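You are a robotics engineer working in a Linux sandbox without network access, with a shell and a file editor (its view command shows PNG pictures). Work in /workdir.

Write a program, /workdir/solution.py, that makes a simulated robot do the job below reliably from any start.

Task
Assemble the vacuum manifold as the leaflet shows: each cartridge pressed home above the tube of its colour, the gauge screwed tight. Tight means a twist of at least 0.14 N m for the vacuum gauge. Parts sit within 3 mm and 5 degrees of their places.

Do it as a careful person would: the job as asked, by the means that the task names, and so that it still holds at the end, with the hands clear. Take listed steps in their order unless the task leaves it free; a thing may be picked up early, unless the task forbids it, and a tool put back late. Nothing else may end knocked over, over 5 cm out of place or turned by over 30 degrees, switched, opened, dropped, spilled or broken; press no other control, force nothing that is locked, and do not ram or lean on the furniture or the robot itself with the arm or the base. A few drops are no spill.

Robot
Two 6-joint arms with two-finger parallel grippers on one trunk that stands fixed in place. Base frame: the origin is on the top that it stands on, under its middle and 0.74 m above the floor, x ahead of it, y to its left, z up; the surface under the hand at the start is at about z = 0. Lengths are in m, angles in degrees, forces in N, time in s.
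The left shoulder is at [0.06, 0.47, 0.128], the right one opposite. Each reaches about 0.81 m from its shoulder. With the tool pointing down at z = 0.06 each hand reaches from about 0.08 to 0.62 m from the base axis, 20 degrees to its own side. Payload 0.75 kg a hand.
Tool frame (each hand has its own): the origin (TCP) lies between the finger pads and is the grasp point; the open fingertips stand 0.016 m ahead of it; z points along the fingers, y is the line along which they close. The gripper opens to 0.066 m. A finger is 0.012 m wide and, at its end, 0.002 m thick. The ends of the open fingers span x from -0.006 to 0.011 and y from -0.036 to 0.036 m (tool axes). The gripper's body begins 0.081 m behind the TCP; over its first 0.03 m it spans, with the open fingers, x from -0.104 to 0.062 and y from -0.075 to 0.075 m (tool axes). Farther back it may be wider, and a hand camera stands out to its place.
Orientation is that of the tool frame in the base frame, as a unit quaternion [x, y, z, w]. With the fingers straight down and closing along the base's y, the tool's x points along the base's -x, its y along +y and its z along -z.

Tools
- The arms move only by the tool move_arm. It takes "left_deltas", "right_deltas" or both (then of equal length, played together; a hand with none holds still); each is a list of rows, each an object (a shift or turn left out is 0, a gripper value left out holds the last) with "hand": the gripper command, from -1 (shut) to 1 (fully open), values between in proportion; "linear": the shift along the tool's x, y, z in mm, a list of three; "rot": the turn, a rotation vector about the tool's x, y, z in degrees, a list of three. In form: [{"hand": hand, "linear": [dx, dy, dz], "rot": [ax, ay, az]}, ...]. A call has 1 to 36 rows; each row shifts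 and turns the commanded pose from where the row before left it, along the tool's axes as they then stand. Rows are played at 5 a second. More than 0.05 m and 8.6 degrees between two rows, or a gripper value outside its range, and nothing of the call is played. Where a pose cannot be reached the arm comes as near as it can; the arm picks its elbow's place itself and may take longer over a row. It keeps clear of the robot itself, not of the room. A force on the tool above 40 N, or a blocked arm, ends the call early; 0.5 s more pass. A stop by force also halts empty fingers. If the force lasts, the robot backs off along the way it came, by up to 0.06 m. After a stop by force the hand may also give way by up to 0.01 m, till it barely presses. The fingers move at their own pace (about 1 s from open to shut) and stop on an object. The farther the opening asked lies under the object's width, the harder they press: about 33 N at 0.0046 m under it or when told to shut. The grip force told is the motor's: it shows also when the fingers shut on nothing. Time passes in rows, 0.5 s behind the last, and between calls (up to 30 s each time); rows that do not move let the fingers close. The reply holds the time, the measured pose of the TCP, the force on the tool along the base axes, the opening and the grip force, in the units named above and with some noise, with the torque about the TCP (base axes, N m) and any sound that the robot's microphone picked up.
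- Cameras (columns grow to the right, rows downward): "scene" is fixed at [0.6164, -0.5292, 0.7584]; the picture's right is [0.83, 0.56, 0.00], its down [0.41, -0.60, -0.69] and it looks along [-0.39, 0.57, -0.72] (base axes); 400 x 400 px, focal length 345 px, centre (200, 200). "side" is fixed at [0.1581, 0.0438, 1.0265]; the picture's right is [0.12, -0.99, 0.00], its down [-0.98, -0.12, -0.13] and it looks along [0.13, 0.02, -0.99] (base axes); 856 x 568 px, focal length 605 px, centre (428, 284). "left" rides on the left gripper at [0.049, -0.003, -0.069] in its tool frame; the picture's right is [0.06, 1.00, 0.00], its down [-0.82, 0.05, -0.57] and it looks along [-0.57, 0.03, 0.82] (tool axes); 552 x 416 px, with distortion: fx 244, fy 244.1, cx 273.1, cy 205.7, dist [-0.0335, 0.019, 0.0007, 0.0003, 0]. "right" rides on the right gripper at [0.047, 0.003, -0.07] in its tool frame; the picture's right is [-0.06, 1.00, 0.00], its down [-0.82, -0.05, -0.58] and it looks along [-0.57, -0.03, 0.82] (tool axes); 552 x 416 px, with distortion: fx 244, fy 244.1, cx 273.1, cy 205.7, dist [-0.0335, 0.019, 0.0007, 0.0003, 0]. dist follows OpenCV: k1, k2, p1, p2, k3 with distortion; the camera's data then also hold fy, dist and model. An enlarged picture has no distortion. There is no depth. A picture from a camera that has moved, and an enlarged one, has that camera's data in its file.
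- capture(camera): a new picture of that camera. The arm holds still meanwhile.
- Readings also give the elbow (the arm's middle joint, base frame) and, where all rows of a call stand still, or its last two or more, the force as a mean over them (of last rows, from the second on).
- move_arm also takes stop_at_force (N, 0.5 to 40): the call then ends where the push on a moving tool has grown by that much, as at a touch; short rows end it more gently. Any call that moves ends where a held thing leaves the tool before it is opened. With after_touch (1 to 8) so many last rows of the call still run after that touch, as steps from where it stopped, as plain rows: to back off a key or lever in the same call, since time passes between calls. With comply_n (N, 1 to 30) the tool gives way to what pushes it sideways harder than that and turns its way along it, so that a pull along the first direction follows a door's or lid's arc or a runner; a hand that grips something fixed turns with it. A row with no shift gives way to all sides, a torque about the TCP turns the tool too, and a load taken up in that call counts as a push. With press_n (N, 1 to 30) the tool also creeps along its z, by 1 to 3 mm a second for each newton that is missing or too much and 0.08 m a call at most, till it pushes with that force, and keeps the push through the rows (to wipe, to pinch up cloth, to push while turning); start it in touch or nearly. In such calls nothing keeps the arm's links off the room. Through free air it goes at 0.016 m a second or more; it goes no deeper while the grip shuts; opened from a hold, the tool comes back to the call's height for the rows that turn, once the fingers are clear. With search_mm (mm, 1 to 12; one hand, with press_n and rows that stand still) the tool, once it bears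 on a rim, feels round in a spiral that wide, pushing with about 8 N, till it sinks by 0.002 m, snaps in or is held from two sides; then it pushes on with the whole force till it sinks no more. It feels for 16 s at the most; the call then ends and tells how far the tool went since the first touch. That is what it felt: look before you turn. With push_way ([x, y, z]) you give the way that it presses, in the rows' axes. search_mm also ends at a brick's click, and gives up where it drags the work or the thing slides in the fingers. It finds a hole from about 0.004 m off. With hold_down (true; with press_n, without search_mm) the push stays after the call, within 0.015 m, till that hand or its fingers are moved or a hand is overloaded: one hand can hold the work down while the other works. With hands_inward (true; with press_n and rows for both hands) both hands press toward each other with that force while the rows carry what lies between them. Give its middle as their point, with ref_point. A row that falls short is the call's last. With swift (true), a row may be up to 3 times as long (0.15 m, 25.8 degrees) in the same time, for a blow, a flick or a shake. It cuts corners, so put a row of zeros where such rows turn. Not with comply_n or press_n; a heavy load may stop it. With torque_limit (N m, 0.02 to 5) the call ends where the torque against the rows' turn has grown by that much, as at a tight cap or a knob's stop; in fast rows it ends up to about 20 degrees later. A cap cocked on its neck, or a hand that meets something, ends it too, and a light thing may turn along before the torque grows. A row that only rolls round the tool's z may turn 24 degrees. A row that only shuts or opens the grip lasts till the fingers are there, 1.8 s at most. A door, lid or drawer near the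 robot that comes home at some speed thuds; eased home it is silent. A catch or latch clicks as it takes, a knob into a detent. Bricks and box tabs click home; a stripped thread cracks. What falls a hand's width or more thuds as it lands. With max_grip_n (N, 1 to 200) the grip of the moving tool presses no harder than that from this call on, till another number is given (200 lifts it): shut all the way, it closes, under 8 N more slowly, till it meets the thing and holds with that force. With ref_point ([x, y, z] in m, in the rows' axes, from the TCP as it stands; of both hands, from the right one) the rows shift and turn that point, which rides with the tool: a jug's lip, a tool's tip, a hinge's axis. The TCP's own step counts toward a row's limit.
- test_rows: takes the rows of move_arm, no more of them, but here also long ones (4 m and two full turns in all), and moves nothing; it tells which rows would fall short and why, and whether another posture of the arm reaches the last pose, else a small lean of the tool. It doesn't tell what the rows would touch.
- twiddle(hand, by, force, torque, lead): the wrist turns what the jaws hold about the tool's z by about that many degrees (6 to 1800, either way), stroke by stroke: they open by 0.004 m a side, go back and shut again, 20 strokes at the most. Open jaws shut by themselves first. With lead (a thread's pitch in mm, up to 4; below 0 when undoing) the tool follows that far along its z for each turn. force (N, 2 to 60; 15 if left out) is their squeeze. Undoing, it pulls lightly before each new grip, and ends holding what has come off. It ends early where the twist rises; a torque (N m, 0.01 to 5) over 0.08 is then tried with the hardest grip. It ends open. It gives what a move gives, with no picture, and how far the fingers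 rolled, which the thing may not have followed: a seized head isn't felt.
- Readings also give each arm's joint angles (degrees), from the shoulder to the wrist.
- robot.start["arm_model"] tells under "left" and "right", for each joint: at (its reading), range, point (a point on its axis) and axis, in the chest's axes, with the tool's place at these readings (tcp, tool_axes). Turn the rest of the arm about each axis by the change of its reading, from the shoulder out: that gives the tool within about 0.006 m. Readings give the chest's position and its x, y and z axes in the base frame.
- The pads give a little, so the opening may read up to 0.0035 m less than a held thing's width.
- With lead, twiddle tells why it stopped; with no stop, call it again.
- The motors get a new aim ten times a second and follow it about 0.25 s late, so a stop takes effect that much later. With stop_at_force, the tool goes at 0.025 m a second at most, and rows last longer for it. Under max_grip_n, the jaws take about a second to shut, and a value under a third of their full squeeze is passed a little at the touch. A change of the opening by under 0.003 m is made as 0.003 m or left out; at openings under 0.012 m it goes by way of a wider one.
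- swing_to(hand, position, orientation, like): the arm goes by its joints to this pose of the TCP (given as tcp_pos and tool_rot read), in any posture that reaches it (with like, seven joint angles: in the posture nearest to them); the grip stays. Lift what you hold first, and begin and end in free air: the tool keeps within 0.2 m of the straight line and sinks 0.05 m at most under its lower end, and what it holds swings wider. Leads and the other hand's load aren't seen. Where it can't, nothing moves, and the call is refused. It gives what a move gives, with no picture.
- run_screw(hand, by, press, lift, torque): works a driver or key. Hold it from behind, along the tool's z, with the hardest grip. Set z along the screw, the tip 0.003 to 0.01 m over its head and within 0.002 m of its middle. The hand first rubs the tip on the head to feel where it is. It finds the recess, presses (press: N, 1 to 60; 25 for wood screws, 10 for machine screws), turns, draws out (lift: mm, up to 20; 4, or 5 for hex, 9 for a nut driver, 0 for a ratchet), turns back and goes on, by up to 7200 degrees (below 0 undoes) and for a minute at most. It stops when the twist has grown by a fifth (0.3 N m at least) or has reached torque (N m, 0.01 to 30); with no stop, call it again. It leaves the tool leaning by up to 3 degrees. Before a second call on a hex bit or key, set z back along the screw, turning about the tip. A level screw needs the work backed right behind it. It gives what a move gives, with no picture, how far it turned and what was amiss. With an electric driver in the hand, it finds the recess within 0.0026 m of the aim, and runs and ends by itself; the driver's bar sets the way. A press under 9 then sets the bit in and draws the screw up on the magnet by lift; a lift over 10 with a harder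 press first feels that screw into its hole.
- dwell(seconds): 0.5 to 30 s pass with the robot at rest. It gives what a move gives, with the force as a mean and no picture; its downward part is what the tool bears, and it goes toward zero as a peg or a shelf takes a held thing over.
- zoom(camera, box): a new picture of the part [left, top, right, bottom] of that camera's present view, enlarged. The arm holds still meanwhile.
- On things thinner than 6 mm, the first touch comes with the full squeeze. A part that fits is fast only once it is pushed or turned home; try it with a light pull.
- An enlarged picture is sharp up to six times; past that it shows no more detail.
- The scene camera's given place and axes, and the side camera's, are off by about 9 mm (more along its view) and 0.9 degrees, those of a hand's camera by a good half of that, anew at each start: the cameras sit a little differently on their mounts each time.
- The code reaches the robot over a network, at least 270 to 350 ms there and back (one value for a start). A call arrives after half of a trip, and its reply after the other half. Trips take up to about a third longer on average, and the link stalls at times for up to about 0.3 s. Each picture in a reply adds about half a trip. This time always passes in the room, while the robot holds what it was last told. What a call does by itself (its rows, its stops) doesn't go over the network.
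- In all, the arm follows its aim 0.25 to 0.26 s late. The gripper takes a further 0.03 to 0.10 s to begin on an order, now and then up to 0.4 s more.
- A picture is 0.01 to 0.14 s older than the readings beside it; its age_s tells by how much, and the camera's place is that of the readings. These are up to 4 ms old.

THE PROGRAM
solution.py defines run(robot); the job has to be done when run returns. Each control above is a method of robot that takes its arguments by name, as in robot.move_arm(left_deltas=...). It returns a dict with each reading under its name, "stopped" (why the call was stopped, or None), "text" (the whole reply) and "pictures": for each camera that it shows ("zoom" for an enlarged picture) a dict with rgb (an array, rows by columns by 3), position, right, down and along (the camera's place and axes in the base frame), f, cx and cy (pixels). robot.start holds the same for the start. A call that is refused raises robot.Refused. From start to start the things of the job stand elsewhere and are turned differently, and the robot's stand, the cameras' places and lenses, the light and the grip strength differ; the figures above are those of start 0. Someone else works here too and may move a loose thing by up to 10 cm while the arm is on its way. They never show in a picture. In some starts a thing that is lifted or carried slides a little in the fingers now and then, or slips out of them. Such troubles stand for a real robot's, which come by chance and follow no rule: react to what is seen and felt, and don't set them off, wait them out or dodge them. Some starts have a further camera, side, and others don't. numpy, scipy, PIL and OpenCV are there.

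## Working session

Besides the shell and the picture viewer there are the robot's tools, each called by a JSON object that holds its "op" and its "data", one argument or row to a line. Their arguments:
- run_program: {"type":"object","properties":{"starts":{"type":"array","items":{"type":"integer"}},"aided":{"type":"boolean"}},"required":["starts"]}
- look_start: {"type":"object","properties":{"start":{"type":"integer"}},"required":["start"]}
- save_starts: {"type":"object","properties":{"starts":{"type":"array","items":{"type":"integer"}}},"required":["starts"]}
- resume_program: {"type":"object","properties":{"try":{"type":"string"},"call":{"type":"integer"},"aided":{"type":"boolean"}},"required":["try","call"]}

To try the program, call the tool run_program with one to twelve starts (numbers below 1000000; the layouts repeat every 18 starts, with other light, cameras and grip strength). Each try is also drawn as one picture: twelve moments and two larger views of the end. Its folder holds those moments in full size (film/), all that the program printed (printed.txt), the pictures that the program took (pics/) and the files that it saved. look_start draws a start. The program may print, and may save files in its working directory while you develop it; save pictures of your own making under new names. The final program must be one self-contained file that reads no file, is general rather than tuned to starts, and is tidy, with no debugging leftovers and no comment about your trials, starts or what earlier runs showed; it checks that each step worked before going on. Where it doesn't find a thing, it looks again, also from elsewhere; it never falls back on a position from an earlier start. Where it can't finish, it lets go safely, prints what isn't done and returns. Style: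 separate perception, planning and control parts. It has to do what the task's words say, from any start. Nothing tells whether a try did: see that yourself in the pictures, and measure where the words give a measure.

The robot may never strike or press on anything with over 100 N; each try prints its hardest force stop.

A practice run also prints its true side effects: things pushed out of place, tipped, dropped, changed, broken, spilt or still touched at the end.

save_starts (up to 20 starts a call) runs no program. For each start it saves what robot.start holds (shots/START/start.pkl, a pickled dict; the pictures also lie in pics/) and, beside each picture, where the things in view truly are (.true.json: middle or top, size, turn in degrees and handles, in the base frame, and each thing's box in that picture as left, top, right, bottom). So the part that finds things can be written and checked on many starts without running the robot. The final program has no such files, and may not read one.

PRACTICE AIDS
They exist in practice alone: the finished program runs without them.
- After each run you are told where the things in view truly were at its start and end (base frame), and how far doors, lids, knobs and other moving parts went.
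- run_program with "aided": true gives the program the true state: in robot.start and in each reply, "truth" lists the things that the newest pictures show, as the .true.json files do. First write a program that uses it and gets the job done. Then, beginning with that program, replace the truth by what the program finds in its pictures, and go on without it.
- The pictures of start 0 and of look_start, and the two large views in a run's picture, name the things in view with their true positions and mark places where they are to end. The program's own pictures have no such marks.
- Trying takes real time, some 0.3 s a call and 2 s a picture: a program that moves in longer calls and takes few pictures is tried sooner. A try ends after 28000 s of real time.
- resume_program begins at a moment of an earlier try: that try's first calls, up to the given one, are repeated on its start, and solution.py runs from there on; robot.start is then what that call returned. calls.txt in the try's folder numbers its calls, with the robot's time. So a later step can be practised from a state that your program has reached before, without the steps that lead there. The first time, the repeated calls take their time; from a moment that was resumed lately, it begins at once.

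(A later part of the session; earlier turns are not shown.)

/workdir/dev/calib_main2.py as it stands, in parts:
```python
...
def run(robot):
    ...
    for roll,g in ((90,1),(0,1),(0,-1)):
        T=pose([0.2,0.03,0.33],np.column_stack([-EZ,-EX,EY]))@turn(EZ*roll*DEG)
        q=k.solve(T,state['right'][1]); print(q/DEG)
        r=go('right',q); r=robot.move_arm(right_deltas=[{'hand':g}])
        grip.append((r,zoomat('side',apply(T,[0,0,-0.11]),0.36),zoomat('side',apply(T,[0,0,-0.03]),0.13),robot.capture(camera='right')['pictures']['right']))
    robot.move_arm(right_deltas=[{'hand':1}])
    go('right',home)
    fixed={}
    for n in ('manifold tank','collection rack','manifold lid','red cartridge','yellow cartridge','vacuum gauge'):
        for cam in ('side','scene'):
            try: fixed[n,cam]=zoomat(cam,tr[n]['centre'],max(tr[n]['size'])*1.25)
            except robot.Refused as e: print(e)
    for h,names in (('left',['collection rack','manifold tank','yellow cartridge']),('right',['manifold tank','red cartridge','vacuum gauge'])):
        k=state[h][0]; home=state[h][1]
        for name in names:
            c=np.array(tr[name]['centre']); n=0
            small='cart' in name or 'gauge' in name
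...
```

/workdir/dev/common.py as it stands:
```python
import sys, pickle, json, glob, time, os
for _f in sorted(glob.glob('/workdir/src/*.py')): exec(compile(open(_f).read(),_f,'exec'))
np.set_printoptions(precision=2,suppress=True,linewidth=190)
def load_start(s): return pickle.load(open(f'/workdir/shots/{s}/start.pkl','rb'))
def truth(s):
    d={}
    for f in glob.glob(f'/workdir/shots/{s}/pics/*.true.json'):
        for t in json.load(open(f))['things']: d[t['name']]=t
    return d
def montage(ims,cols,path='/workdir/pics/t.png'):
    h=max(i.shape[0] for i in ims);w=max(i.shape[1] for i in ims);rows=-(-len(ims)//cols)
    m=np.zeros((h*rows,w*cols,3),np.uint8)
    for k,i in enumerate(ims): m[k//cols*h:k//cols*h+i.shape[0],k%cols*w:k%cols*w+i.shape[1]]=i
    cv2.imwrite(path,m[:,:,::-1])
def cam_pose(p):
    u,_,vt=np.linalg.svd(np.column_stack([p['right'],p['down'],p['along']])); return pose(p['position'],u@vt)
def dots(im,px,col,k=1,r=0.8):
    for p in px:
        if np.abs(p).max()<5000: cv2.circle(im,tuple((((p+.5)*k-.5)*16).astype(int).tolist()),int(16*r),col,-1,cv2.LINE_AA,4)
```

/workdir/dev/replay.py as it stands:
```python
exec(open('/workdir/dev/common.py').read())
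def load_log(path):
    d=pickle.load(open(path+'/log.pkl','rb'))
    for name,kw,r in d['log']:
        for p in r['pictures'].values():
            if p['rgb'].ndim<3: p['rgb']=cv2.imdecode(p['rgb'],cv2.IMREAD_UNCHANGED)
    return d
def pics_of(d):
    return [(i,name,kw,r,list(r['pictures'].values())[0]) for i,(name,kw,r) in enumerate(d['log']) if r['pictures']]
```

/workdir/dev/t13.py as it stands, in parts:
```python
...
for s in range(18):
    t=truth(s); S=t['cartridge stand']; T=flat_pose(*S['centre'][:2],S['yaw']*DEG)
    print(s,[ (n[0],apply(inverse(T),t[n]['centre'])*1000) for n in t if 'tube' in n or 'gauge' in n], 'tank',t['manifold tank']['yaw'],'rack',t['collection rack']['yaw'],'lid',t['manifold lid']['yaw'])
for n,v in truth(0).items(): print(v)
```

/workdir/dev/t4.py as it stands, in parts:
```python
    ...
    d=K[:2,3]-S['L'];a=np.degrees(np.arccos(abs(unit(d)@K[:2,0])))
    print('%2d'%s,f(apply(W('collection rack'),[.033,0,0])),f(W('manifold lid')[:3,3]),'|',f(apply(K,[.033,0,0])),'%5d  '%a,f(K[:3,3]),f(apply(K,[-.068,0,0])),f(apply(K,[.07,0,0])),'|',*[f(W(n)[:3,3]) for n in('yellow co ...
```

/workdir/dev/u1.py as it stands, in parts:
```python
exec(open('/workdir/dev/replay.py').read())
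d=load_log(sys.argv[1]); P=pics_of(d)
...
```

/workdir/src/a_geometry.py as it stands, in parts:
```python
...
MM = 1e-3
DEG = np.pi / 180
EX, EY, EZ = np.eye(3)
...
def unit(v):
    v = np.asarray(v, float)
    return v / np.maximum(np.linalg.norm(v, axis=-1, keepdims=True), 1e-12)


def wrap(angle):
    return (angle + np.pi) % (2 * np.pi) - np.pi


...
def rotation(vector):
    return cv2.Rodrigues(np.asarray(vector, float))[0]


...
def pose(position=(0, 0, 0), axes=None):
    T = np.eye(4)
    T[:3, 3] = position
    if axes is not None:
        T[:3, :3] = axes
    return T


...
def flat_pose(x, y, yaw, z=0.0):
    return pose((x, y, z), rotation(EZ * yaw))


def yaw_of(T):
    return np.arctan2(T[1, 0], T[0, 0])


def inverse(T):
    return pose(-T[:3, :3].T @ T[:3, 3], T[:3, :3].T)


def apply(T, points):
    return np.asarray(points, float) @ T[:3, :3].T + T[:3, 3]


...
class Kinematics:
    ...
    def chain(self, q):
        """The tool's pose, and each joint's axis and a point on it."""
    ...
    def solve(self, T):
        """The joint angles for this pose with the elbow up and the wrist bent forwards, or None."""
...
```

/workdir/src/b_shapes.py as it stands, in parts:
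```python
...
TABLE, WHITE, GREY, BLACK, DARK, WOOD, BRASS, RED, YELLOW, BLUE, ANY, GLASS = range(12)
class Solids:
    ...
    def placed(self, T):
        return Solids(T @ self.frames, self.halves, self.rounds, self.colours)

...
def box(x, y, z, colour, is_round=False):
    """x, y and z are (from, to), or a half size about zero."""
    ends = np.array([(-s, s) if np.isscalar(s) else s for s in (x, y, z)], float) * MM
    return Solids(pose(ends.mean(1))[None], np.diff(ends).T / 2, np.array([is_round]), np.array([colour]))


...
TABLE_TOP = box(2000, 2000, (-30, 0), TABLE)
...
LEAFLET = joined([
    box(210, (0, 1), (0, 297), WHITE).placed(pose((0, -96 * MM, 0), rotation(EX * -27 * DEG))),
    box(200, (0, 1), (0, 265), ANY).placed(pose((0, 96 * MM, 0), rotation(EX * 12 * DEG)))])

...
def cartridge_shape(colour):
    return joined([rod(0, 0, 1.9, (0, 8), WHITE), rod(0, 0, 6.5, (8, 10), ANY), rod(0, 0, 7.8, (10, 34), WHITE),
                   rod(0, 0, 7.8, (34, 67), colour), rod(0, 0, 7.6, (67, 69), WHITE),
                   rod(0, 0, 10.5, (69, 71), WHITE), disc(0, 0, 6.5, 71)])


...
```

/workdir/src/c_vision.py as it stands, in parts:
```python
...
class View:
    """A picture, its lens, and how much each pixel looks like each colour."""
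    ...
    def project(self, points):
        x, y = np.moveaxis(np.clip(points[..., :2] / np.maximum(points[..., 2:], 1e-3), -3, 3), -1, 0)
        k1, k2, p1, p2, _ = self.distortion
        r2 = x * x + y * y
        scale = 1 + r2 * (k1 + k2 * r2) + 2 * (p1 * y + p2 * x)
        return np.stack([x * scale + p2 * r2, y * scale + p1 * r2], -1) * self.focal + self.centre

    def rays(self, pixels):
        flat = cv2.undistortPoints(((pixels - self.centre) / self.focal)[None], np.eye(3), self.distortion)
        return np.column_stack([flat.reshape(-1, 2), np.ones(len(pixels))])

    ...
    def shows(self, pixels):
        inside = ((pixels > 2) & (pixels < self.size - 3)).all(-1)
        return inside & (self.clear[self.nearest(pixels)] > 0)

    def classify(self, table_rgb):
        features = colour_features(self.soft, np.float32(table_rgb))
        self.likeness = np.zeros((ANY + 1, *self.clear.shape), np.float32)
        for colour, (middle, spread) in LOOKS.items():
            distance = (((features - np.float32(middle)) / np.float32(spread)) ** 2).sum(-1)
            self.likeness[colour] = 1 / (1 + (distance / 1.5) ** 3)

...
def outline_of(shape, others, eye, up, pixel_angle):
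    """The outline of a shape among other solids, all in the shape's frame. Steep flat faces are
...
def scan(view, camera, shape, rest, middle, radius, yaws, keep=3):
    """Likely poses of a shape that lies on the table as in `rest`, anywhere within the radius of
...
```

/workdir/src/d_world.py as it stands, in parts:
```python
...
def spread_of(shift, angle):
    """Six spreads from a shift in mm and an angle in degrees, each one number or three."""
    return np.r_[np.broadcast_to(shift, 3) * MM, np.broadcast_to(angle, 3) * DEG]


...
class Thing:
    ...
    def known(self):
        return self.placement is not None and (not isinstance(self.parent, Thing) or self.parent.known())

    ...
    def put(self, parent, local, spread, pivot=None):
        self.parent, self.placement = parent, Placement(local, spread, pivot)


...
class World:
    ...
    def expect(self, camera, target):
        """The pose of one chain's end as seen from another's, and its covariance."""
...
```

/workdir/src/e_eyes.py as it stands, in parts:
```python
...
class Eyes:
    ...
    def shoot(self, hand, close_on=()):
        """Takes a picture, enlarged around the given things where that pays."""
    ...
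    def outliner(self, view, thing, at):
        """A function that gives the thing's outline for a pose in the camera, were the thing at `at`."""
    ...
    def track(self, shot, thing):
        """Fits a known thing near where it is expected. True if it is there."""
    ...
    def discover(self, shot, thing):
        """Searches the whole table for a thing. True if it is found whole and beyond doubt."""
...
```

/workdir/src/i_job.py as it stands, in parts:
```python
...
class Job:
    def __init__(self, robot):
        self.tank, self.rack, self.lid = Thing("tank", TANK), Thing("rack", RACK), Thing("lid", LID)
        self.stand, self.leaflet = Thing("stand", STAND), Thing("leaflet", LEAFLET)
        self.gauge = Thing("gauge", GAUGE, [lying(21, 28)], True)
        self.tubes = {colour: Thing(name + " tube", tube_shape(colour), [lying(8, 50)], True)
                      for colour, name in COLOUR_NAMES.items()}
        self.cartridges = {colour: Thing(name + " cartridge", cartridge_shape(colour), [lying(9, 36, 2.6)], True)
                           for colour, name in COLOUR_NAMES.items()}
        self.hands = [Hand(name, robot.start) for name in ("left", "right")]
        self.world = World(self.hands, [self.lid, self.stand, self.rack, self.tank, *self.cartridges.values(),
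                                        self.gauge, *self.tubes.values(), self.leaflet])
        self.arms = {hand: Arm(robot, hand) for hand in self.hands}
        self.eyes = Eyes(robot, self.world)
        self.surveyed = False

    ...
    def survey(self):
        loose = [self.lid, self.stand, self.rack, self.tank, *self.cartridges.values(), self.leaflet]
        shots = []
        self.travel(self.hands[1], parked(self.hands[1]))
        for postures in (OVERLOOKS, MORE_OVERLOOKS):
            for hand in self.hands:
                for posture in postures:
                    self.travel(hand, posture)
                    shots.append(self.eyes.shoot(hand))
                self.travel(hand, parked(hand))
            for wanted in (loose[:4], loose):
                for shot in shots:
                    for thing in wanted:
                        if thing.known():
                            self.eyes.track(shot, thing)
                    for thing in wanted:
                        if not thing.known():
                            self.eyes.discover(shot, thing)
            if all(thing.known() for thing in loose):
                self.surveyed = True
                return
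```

View /workdir/pics/t.png

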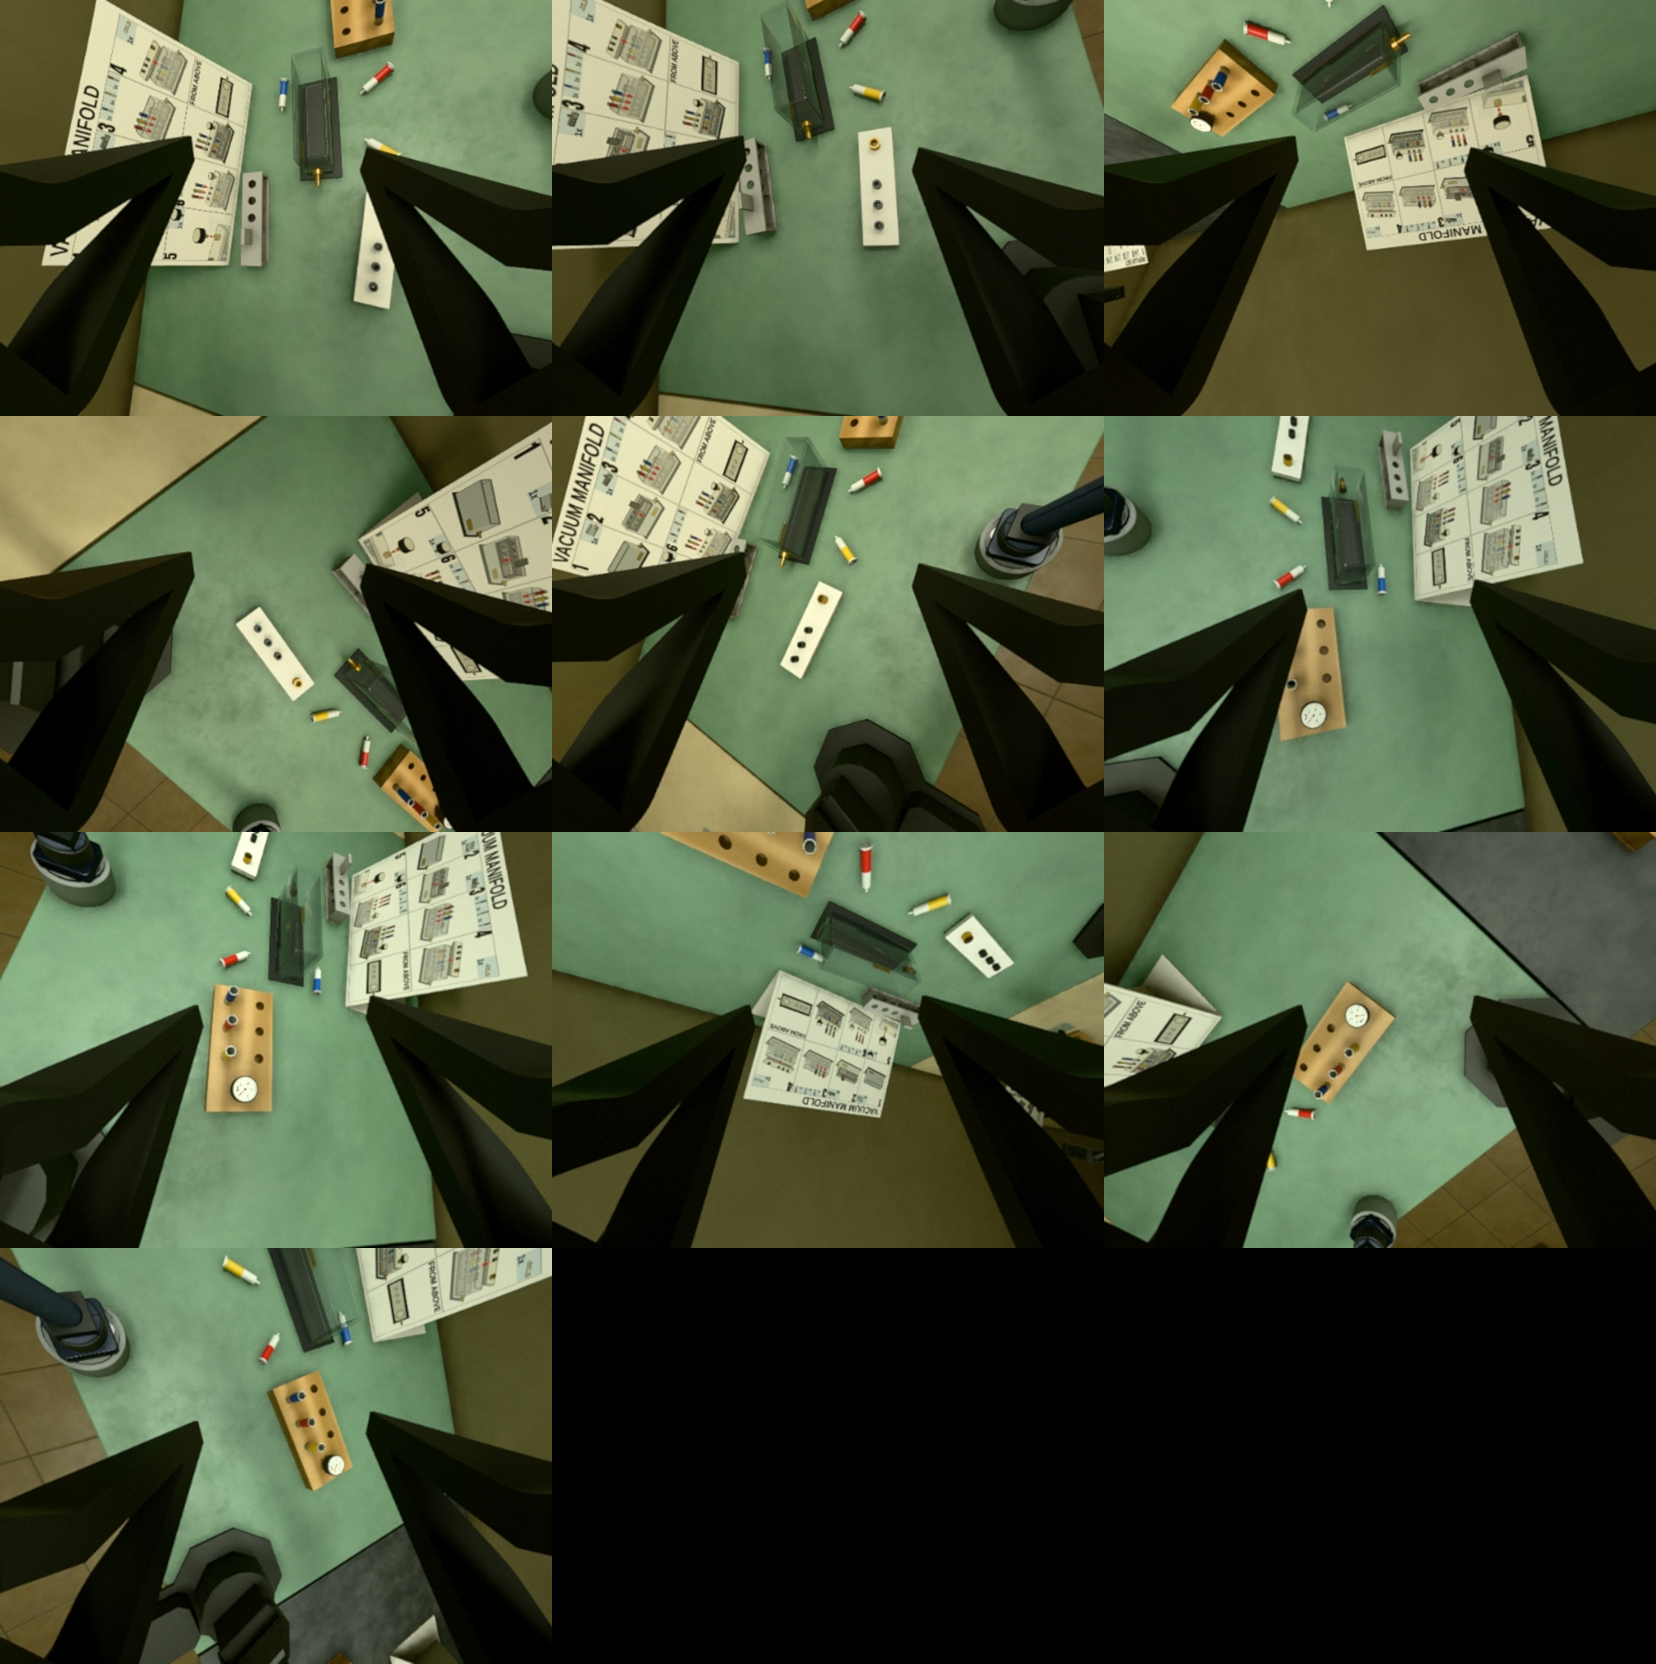

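```bash
cd /workdir && cat >> dev/replay.py <<'EOF'
class Fake:
    def __init__(self,d): self.start=d['start']; self.next=None
    def capture(self,**k): return self.next
    zoom=capture
def true_poses(tr):
    """model poses from a truth list"""
    out={}
    for t in tr:
        n,c,y=t['name'],np.array(t['centre']),t['yaw']*DEG
        if n=='manifold tank': out['tank']=flat_pose(*c[:2],y)@pose((-10.5*MM,0,0))
        elif n=='collection rack': out['rack']=flat_pose(*c[:2],y,t['foot_top_z'][0])
        elif n=='manifold lid': out['lid']=flat_pose(*c[:2],y,t['foot_top_z'][0])
        elif n=='cartridge stand': out['stand']=flat_pose(*c[:2],y)
        elif n=='leaflet': out['leaflet']=flat_pose(*c[:2],y)
        elif n=='vacuum gauge': out['gauge']=flat_pose(*c[:2],y,t['foot_top_z'][0])
        elif 'collection tube' in n: out[n.replace('collection ','')]=flat_pose(*c[:2],y,t['foot_top_z'][0])
        elif n.endswith('cartridge'): out[n]=pose(c)
    return out
def all_truth(d):
    tr={}
    for r in [d['start']]+[r for _,_,r in d['log']]:
        for t in r.get('truth') or []: tr.setdefault(t['name'],t)
    return list(tr.values())
def draw(job,shot,k=2,things=None):
    im=cv2.resize(shot.view.rgb,None,fx=k,fy=k,interpolation=cv2.INTER_CUBIC)
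    for th in things or job.world.things:
        if th.known():
            T,_=job.world.expect(shot.camera,th.chain())
            o=job.eyes.outliner(shot.view,th,th.pose())(T)
            if len(o):
                P=apply(T,o.points); px=shot.view.project(P)[P[:,2]>0]
                dots(im,px[shot.view.shows(px)],(0,255,255) if th in shot.seen else (255,0,255),k)
    return im
def report(job,tp):
    for th in job.world.things:
        if th.name in tp:
            if not th.known(): print('  ',th.name,'UNKNOWN'); continue
            T=th.pose(); G=tp[th.name]
            if 'cartridge' in th.name: print('  %-17s'%th.name,(apply(T,(0,0,.0355))-G[:3,3])/MM,end='')
            else: print('  %-17s'%th.name,(T[:3,3]-G[:3,3])/MM,'%.1f'%(wrap(yaw_of(T)-yaw_of(G))/DEG),end='')
            print(' n=%d'%sum(s.target[-1] is th.placement for s in job.world.sightings))
EOF
cat > dev/u2.py <<'EOF'
exec(open('/workdir/dev/replay.py').read())
d=load_log(sys.argv[1]); P=pics_of(d); fake=Fake(d); job=Job(fake); tp=true_poses(all_truth(d))
shots=[]
t0=time.process_time()
for i,name,kw,r,p in P:
    fake.next=r; hand=job.hands[kw['camera']=='right']; shots.append(job.eyes.shoot(hand))
print('shoot',time.process_time()-t0,len(job.world.sightings),[h.table_rgb for h in job.hands])
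_fs=fit_shape
def fit_shape(*a):
    f=_fs(*a); print('      fit',None if f is None else (round(f.quality,2),f.count)); return f
loose=[job.lid,job.stand,job.rack,job.tank,*job.cartridges.values(),job.leaflet]
for wanted in (loose[:4],loose):
    for k,shot in enumerate(shots):
        for th in wanted:
            if th.known(): t0=time.process_time(); print(k,'track',th.name,job.eyes.track(shot,th),round(time.process_time()-t0,2))
        for th in wanted:
            if not th.known(): t0=time.process_time(); print(k,'discover',th.name,job.eyes.discover(shot,th),round(time.process_time()-t0,2))
report(job,tp)
for h in job.hands: print(h.errors.value/DEG,h.mount.value/np.r_[[MM]*3,[DEG]*3])
montage([draw(job,s,1) for s in shots],3)
EOF
python3 dev/u2.py runs/008_start0 2>&1 | tail -150
```

```text
      fit (np.float64(0.44), 128)
      fit (np.float64(0.19), 148)
      fit (np.float64(0.24), 173)
0 discover leaflet False 1.04
1 track lid True 0.0
      fit None
1 track stand False 0.0
1 track rack True 0.0
      fit (np.float64(0.55), 114)
1 track tank True 0.05
      fit (np.float64(0.55), 83)
1 track red cartridge True 0.08
      fit (np.float64(0.5), 78)
1 track blue cartridge True 0.08
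      fit (np.float64(0.53), 67)
      fit (np.float64(0.49), 68)
      fit (np.float64(0.21), 81)
1 discover yellow cartridge True 0.37
      fit (np.float64(0.29), 60)
      fit (np.float64(0.28), 81)
      fit (np.float64(0.06), 107)
1 discover leaflet False 0.94
2 track lid False 0.0
2 track stand True 0.0
2 track rack True 0.0
      fit (np.float64(0.56), 113)
2 track tank True 0.05
      fit (np.float64(0.56), 80)
2 track red cartridge True 0.08
      fit None
2 track yellow cartridge False 0.01
      fit (np.float64(0.48), 80)
2 track blue cartridge False 0.06
      fit (np.float64(0.26), 83)
      fit (np.float64(0.17), 213)
      fit None
2 discover leaflet False 0.88
3 track lid True 0.0
3 track stand True 0.0
3 track rack True 0.0
      fit (np.float64(0.57), 89)
3 track tank True 0.04
      fit (np.float64(0.54), 83)
3 track red cartridge True 0.07
      fit (np.float64(0.49), 62)
3 track yellow cartridge False 0.05
3 track blue cartridge False 0.0
      fit (np.float64(0.23), 200)
      fit (np.float64(0.11), 91)
      fit (np.float64(0.3), 169)
3 discover leaflet False 0.96
4 track lid True 0.0
4 track stand True 0.0
      fit None
4 track rack False 0.01
      fit (np.float64(0.53), 101)
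4 track tank True 0.05
      fit (np.float64(0.59), 73)
4 track red cartridge True 0.07
      fit (np.float64(0.65), 60)
4 track yellow cartridge True 0.08
      fit (np.float64(0.46), 80)
4 track blue cartridge False 0.06
      fit (np.float64(0.1), 99)
      fit None
      fit (np.float64(0.56), 40)
4 discover leaflet False 0.88
5 track lid True 0.0
5 track stand True 0.0
5 track rack True 0.0
5 track tank True 0.0
      fit (np.float64(0.57), 76)
5 track red cartridge True 0.04
      fit (np.float64(0.49), 79)
5 track yellow cartridge False 0.06
      fit (np.float64(0.68), 67)
5 track blue cartridge True 0.07
      fit (np.float64(0.38), 126)
      fit (np.float64(0.07), 158)
      fit (np.float64(0.08), 144)
5 discover leaflet False 1.02
6 track lid True 0.0
6 track stand True 0.0
6 track rack True 0.0
6 track tank True 0.0
      fit (np.float64(0.52), 61)
6 track red cartridge True 0.04
      fit (np.float64(0.49), 81)
6 track yellow cartridge False 0.06
      fit (np.float64(0.67), 55)
6 track blue cartridge True 0.07
      fit (np.float64(0.45), 97)
      fit (np.float64(0.08), 181)
      fit (np.float64(0.34), 43)
6 discover leaflet False 0.96
7 track lid True 0.0
7 track stand True 0.0
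7 track rack True 0.0
7 track tank True 0.0
      fit (np.float64(0.56), 63)
7 track red cartridge True 0.04
      fit (np.float64(0.49), 82)
7 track yellow cartridge False 0.07
      fit (np.float64(0.4), 69)
7 track blue cartridge False 0.07
      fit (np.float64(0.34), 130)
      fit (np.float64(0.15), 192)
      fit (np.float64(0.24), 112)
7 discover leaflet False 0.91
8 track lid False 0.0
8 track stand True 0.0
8 track rack False 0.0
8 track tank False 0.0
      fit (np.float64(0.44), 49)
8 track red cartridge False 0.02
      fit None
8 track yellow cartridge False 0.0
8 track blue cartridge False 0.0
      fit (np.float64(0.18), 33)
      fit None
      fit (np.float64(0.13), 28)
8 discover leaflet False 0.76
9 track lid False 0.0
9 track stand True 0.0
9 track rack False 0.0
9 track tank True 0.0
      fit (np.float64(0.58), 59)
9 track red cartridge True 0.04
      fit (np.float64(0.47), 73)
9 track yellow cartridge False 0.06
      fit (np.float64(0.46), 71)
9 track blue cartridge False 0.05
      fit (np.float64(0.5), 56)
      fit (np.float64(0.23), 211)
      fit (np.float64(0.13), 58)
9 discover leaflet False 0.89
  lid               [0.63 1.07 0.13] -0.0 n=7
  stand             [-2.47  0.81 -0.08] -0.6 n=9
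  rack              [ 0.28 -0.01 -0.4 ] -0.4 n=7
  tank              [0.21 0.92 0.43] -0.6 n=8
  red cartridge     [-0.98  1.37 -0.1 ] n=9
  yellow cartridge  [-0.87  0.79  1.04] n=2
  blue cartridge    [-0.25 -0.6   0.  ] n=4
   gauge UNKNOWN
   red tube UNKNOWN
   yellow tube UNKNOWN
   blue tube UNKNOWN
   leaflet UNKNOWN
[ 1.37 -0.25 -0.27 -2.8  -0.11  2.64 -0.01 -0.01  0.6   0.1 ] [-6.6  -1.54 -1.98  0.07 -0.25 -0.27]
[-1.9  -0.51  0.4   3.93  1.25 -0.71  0.02  0.01 -0.64  0.02] [ 2.53 -3.65  1.02 -0.02 -0.16  0.06]
```

View /workdir/pics/t.png

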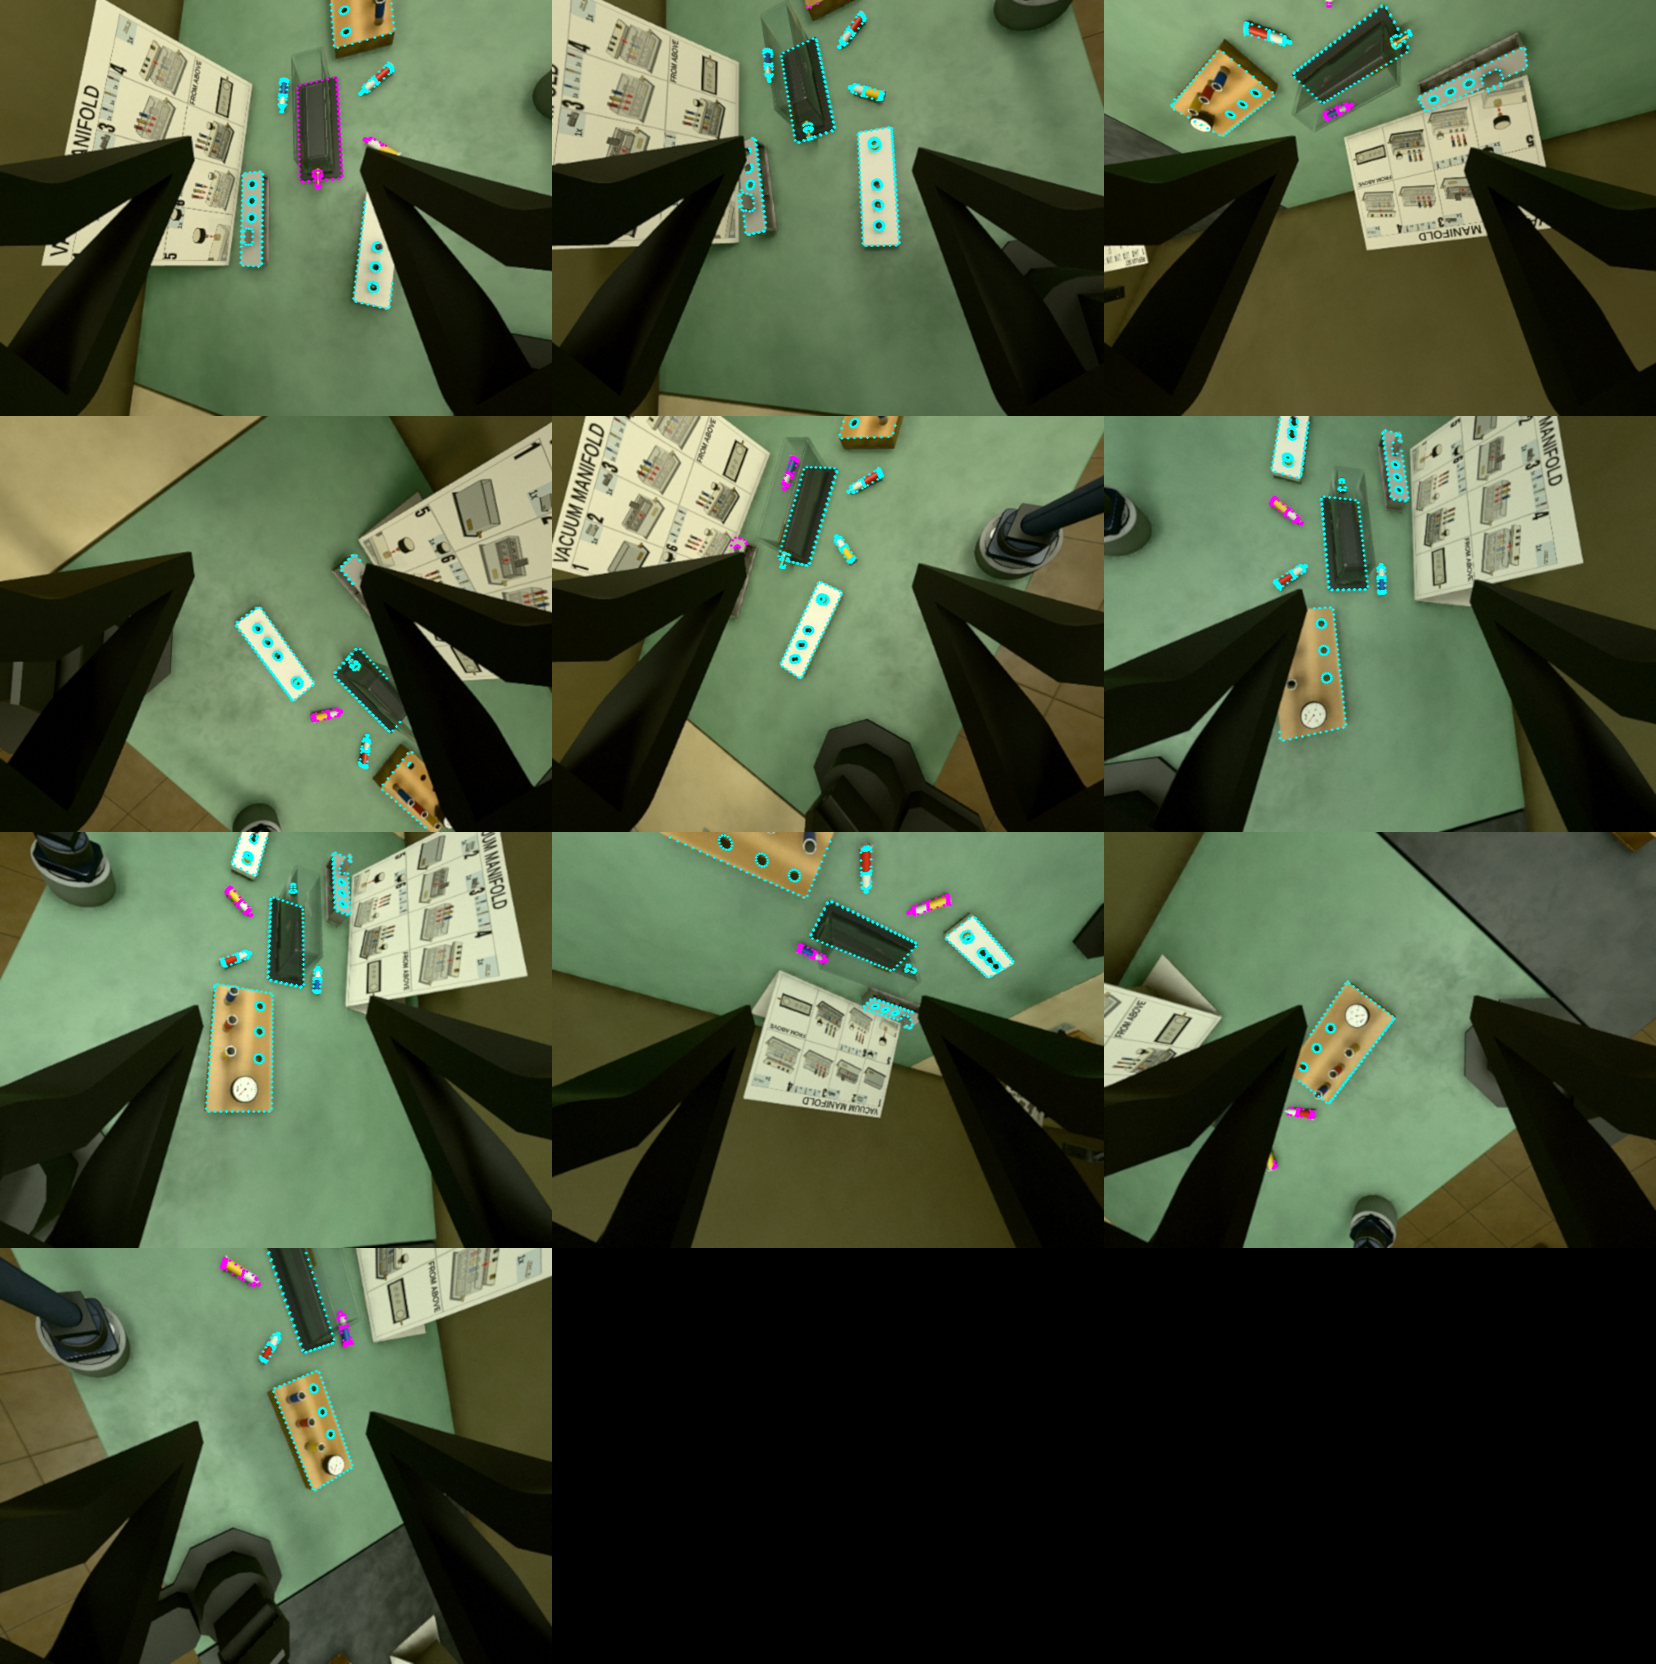

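```bash
cd /workdir && cat > dev/u3.py <<'EOF'
exec(open('/workdir/dev/replay.py').read())
def surveyed(path,truth_init=True):
    d=load_log(path); P=pics_of(d); fake=Fake(d); job=Job(fake); tp=true_poses(all_truth(d)); shots=[]
    for i,name,kw,r,p in P[:10]:
        fake.next=r; hand=job.hands[kw['camera']=='right']; shots.append(job.eyes.shoot(hand))
    big=[job.lid,job.stand,job.rack,job.tank]
    for th in big: th.put(None,tp[th.name],spread_of(0.3,0.3))
    for _ in range(2):
        for shot in shots:
            for th in big: job.eyes.track(shot,th)
    return d,job,shots,tp
def triangulate(obs):
    A=0;b=0
    for shot,px in obs:
        T=shot.pose(); r=unit(T[:3,:3]@shot.view.rays(np.array([px],float))[0]); M=np.eye(3)-np.outer(r,r); A=A+M; b=b+M@T[:3,3]
    return np.linalg.solve(A,b)
if __name__=='__main__' and len(sys.argv)>1:
    d,job,shots,tp=surveyed('runs/008_start0')
    report(job,tp); L=inverse(tp['leaflet'])
    print([t for t in all_truth(d) if t['name']=='leaflet'])
    W,H=552,416
    f=lambda k,x,y:(shots[k],(x-k%3*W,y-k//3*H))
    for obs in ([f(0,250,82),f(2,1345,137),f(6,346,1005),f(7,781,970),f(5,1416,599)],[f(0,103,1),f(2,1366,249),f(6,527,976),f(7,744,1098),f(5,1583,562)],[f(0,42,264),f(7,881,1117)],[f(7,751,1012),f(5,1471,606)]):
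        print(apply(L,triangulate(obs))/MM)
EOF
python3 dev/u3.py 1; python3 - <<'EOF'
import pickle
d=pickle.load(open('/workdir/runs/005_start0/calib.pkl','rb'))
print(type(d)); 
if isinstance(d,dict): print(d.keys())
else: print(len(d),type(d[0]))
EOF
cat dev/calib_main2.py | tail -60
```

```text
  lid               [ 0.09 -0.02  0.03] 0.1 n=7
  stand             [-0.49  0.03 -0.17] -0.3 n=9
  rack              [-0.09  0.11 -0.41] -0.1 n=7
  tank              [0.41 0.02 0.62] -0.2 n=9
   red cartridge UNKNOWN
   yellow cartridge UNKNOWN
   blue cartridge UNKNOWN
   gauge UNKNOWN
   red tube UNKNOWN
   yellow tube UNKNOWN
   blue tube UNKNOWN
   leaflet UNKNOWN
[{'name': 'leaflet', 'centre': [0.659, 0.108, 0.133], 'size': [0.42, 0.193, 0.265], 'yaw': -92.0, 'tilt': 0, 'foot_top_z': [0.0, 0.265]}]
[207.66 -97.24   9.38]
[210.74  50.41 265.86]
[-206.49   49.01  269.71]
[232.84   5.11  70.21]
<class 'dict'>
dict_keys(['log', 'start', 'grip', 'fixed'])
                d=twist_of(inverse(a)@b)
                rows.append({'linear':(d[:3]/MM).tolist(),'rot':(d[3:]/DEG).tolist()})
        rows+= [{},{}]
        for i in range(0,len(rows),36):
            r=robot.move_arm(**{h+'_deltas':rows[i:i+36]})
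            if r['stopped']: print('STOP',r['text'])
        state[h][1]=q
        return r
    def swing(h,q):
        k=state[h][0]; T=k.forward(q)
        r=robot.swing_to(hand=h,position=T[:3,3].tolist(),orientation=Rotation.from_matrix(T[:3,:3]).as_quat().tolist())
        state[h][1]=q
    for h in ('left','right'):
        k=state[h][0]
        swing(h,k.solve(tool_down([0.28,k.shoulder[1],0.3],np.pi),state[h][1]))
    def zoomat(cam,X,size):
        p=st['pictures'][cam]; d=np.array(X)-p['position']; z=d@p['along']
        u,v=p['cx']+p['f']*(d@p['right'])/z, p['cy']+p['f']*(d@p['down'])/z; hh=p['f']*size/z/2
        return robot.zoom(camera=cam,box=[int(u-hh),int(v-hh),int(u+hh),int(v+hh)])['pictures']['zoom']
    grip=[]
    k=state['right'][0]; home=state['right'][1]
    for roll,g in ((90,1),(0,1),(0,-1)):
        T=pose([0.2,0.03,0.33],np.column_stack([-EZ,-EX,EY]))@turn(EZ*roll*DEG)
        q=k.solve(T,state['right'][1]); print(q/DEG)
        r=go('right',q); r=robot.move_arm(right_deltas=[{'hand':g}])
        grip.append((r,zoomat('side',apply(T,[0,0,-0.11]),0.36),zoomat('side',apply(T,[0,0,-0.03]),0.13),robot.capture(camera='right')['pictures']['right']))
    robot.move_arm(right_deltas=[{'hand':1}])
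    go('right',home)
    fixed={}
    for n in ('manifold tank','collection rack','manifold lid','red cartridge','yellow cartridge','vacuum gauge'):
        for cam in ('side','scene'):
            try: fixed[n,cam]=zoomat(cam,tr[n]['centre'],max(tr[n]['size'])*1.25)
            except robot.Refused as e: print(e)
    for h,names in (('left',['collection rack','manifold tank','yellow cartridge']),('right',['manifold tank','red cartridge','vacuum gauge'])):
        k=state[h][0]; home=state[h][1]
        for name in names:
            c=np.array(tr[name]['centre']); n=0
            small='cart' in name or 'gauge' in name
            for attempt in range(6000):
                if n>=(3 if small else 8): break
                T=tool_down([0,0,0],rng.uniform(-np.pi,np.pi))
                lean=rng.uniform(0,70)*DEG; a=rng.uniform(-np.pi,np.pi)
                T=turn(np.array([np.cos(a),np.sin(a),0])*lean)@T
                dist=rng.uniform(0.22,0.34)
                T[:3,3]=c-T[:3,:3]@(np.array([0.048,0,-0.07])+dist*np.array([-np.sin(12*DEG),0,np.cos(12*DEG)]))
                def fine(T,m):
                    pts=apply(T,[[0,0,0.016],[-.14,0,-.08],[-.14,0,-.14],[.07,0,-.08],[0,.08,-.08],[0,-.08,-.08],[0,0,-.2]])
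                    return pts[:,2].min()>0.135-m and (pts[:,0]-0.5*np.minimum(pts[:,2],.26)).max()<0.50+m and np.hypot(pts[:,0],pts[:,1]).min()>0.14-m
                if not fine(T,0): continue
                qs=[q for q in k.postures(T) if k.room(q)>6*DEG and q[4]>15*DEG and abs(q[3])<130*DEG and q[2]>25*DEG]
                if not qs: continue
                if not all(fine(k.forward(state[h][1]*(1-f)+qs[0]*f),0.005) for f in np.linspace(0,1,15)): continue
                n+=1
                r=go(h,qs[0]); r=robot.dwell(seconds=0.5)
                z=robot.zoom(camera=h,box=[226,70,322,142] if small else [138,0,414,208])['pictures']['zoom']
                e=dict(hand=h,name=name,qcmd=qs[0],reading={a:b for a,b in r.items() if a not in('pictures','text')},zoom=z)
                log.append(e)
                print(h,name,np.round(qs[0]/DEG))
        go(h,home)
    pickle.dump(dict(log=log,start=st,grip=grip,fixed=fixed),open('calib.pkl','wb'))
```

```bash
cd /workdir && python3 - <<'EOF'
import re
p='/workdir/src/b_shapes.py'; s=open(p).read()
s=s.replace("""box(210, (0, 1), (0, 297), WHITE).placed(pose((0, -96 * MM, 0), rotation(EX * -27 * DEG)))""","""box(210, (0, 1), (0, 303), WHITE).placed(pose((0, -97 * MM, 0), rotation(EX * -28.8 * DEG)))""")
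s=s.replace("rotation(EX * 12 * DEG)","rotation(EX * 10 * DEG)")
open(p,'w').write(s)
EOF
cat > dev/u4.py <<'EOF'
exec(open('/workdir/dev/replay.py').read())
d=pickle.load(open('/workdir/runs/005_start0/calib.pkl','rb'))
ims=[]
for e in d['log']:
    if 'cart' in e['name'] or 'gauge' in e['name']:
        print(e['name'],e['zoom']['rgb'].shape,e['zoom']['f']); ims.append(e['zoom']['rgb'])
montage(ims,3)
EOF
python3 dev/u4.py
```

```text
yellow cartridge (417, 552, 3) 1389.2
yellow cartridge (417, 552, 3) 1389.2
yellow cartridge (417, 552, 3) 1389.2
red cartridge (417, 552, 3) 1389.2
red cartridge (417, 552, 3) 1389.2
red cartridge (417, 552, 3) 1389.2
vacuum gauge (417, 552, 3) 1389.2
vacuum gauge (417, 552, 3) 1389.2
vacuum gauge (417, 552, 3) 1389.2
```

View /workdir/pics/t.png

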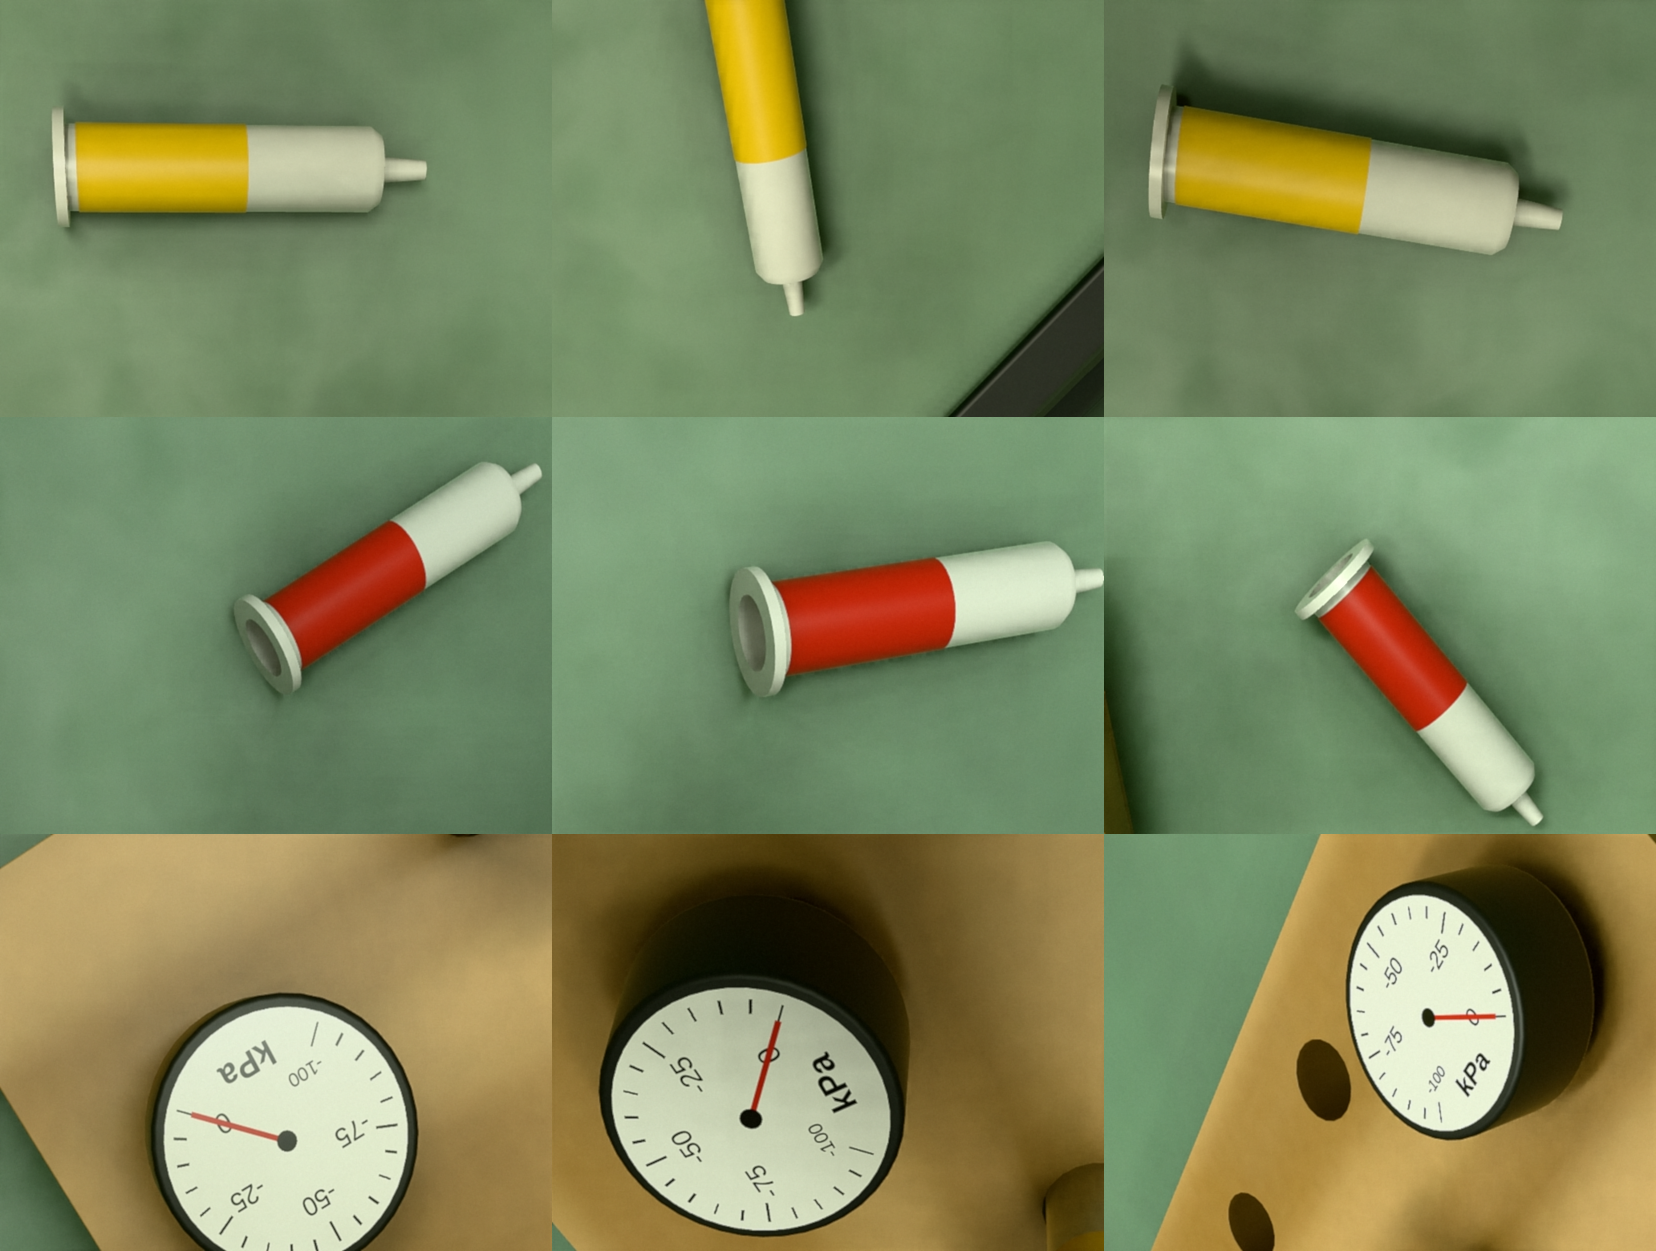

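```bash
cd /workdir && cat > dev/u5.py <<'EOF'
exec(open('/workdir/dev/replay.py').read())
d=pickle.load(open('/workdir/runs/005_start0/calib.pkl','rb'))
tp=true_poses(truth(0).values()); rng=np.random.default_rng(0)
TAB={'left':None,'right':None}
def table_of(v):
    rgb=v.soft[::8,::8].reshape(-1,3)+1; rgb=rgb[rgb[:,1]>0.4*np.percentile(rgb[:,1],80)]; g=rgb[:,1]/rgb[:,0]
    return np.median(rgb[g>=np.percentile(g,80)],0)
ims=[]
for e in d['log']:
    if 'cart' in e['name']:
        col=RED if 'red' in e['name'] else YELLOW
        v=View(e['zoom']); v.classify(table_of(v)); C=cam_pose(e['zoom']); sh=cartridge_shape(col)
        rest=pose((0,0,9*MM),rotation(EY*87.4*DEG))@pose((0,0,-36*MM))
        pl=scan(v,C,sh,rest,tp[e['name']][:2,3],0.05,np.arange(0,360,5)*DEG,1)[0]
        of=lambda T:outline_of(sh,TABLE_TOP.placed(inverse(pl)),inverse(T)[:3,3],pl[2,:3],1/v.focal)
        T=inverse(C)@pl
        for sp in (spread_of(5,4),spread_of(2,2)):
            f=fit_shape(v,of,T,np.diag(sp**2),rng); T=f.T
        print(f.quality,f.count,(C@T)[:3,3]/MM,np.arccos((C@T)[2,2])/DEG)
        im=cv2.resize(v.rgb,None,fx=1.5,fy=1.5,interpolation=cv2.INTER_CUBIC); dots(im,v.project(apply(T,of(T).points)),(255,0,255),1.5,1.2); ims.append(im)
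montage(ims,2)
EOF
python3 dev/u5.py
```

```text
0.4795357418154512 219 [299.54  65.26  -3.55] 91.13642810995174
0.4415993787172543 134 [284.69  62.15   4.59] 88.41056103218776
0.446529102430057 218 [297.66  62.14  -3.68] 89.49246082223426
0.5277315271077943 202 [330.91 -30.14   8.22] 91.33640818278455
0.5520343326329641 201 [326.03 -29.55   7.45] 90.55128665339998
0.44482203498208445 195 [332.25 -30.72  -0.1 ] 93.41070638910053
```

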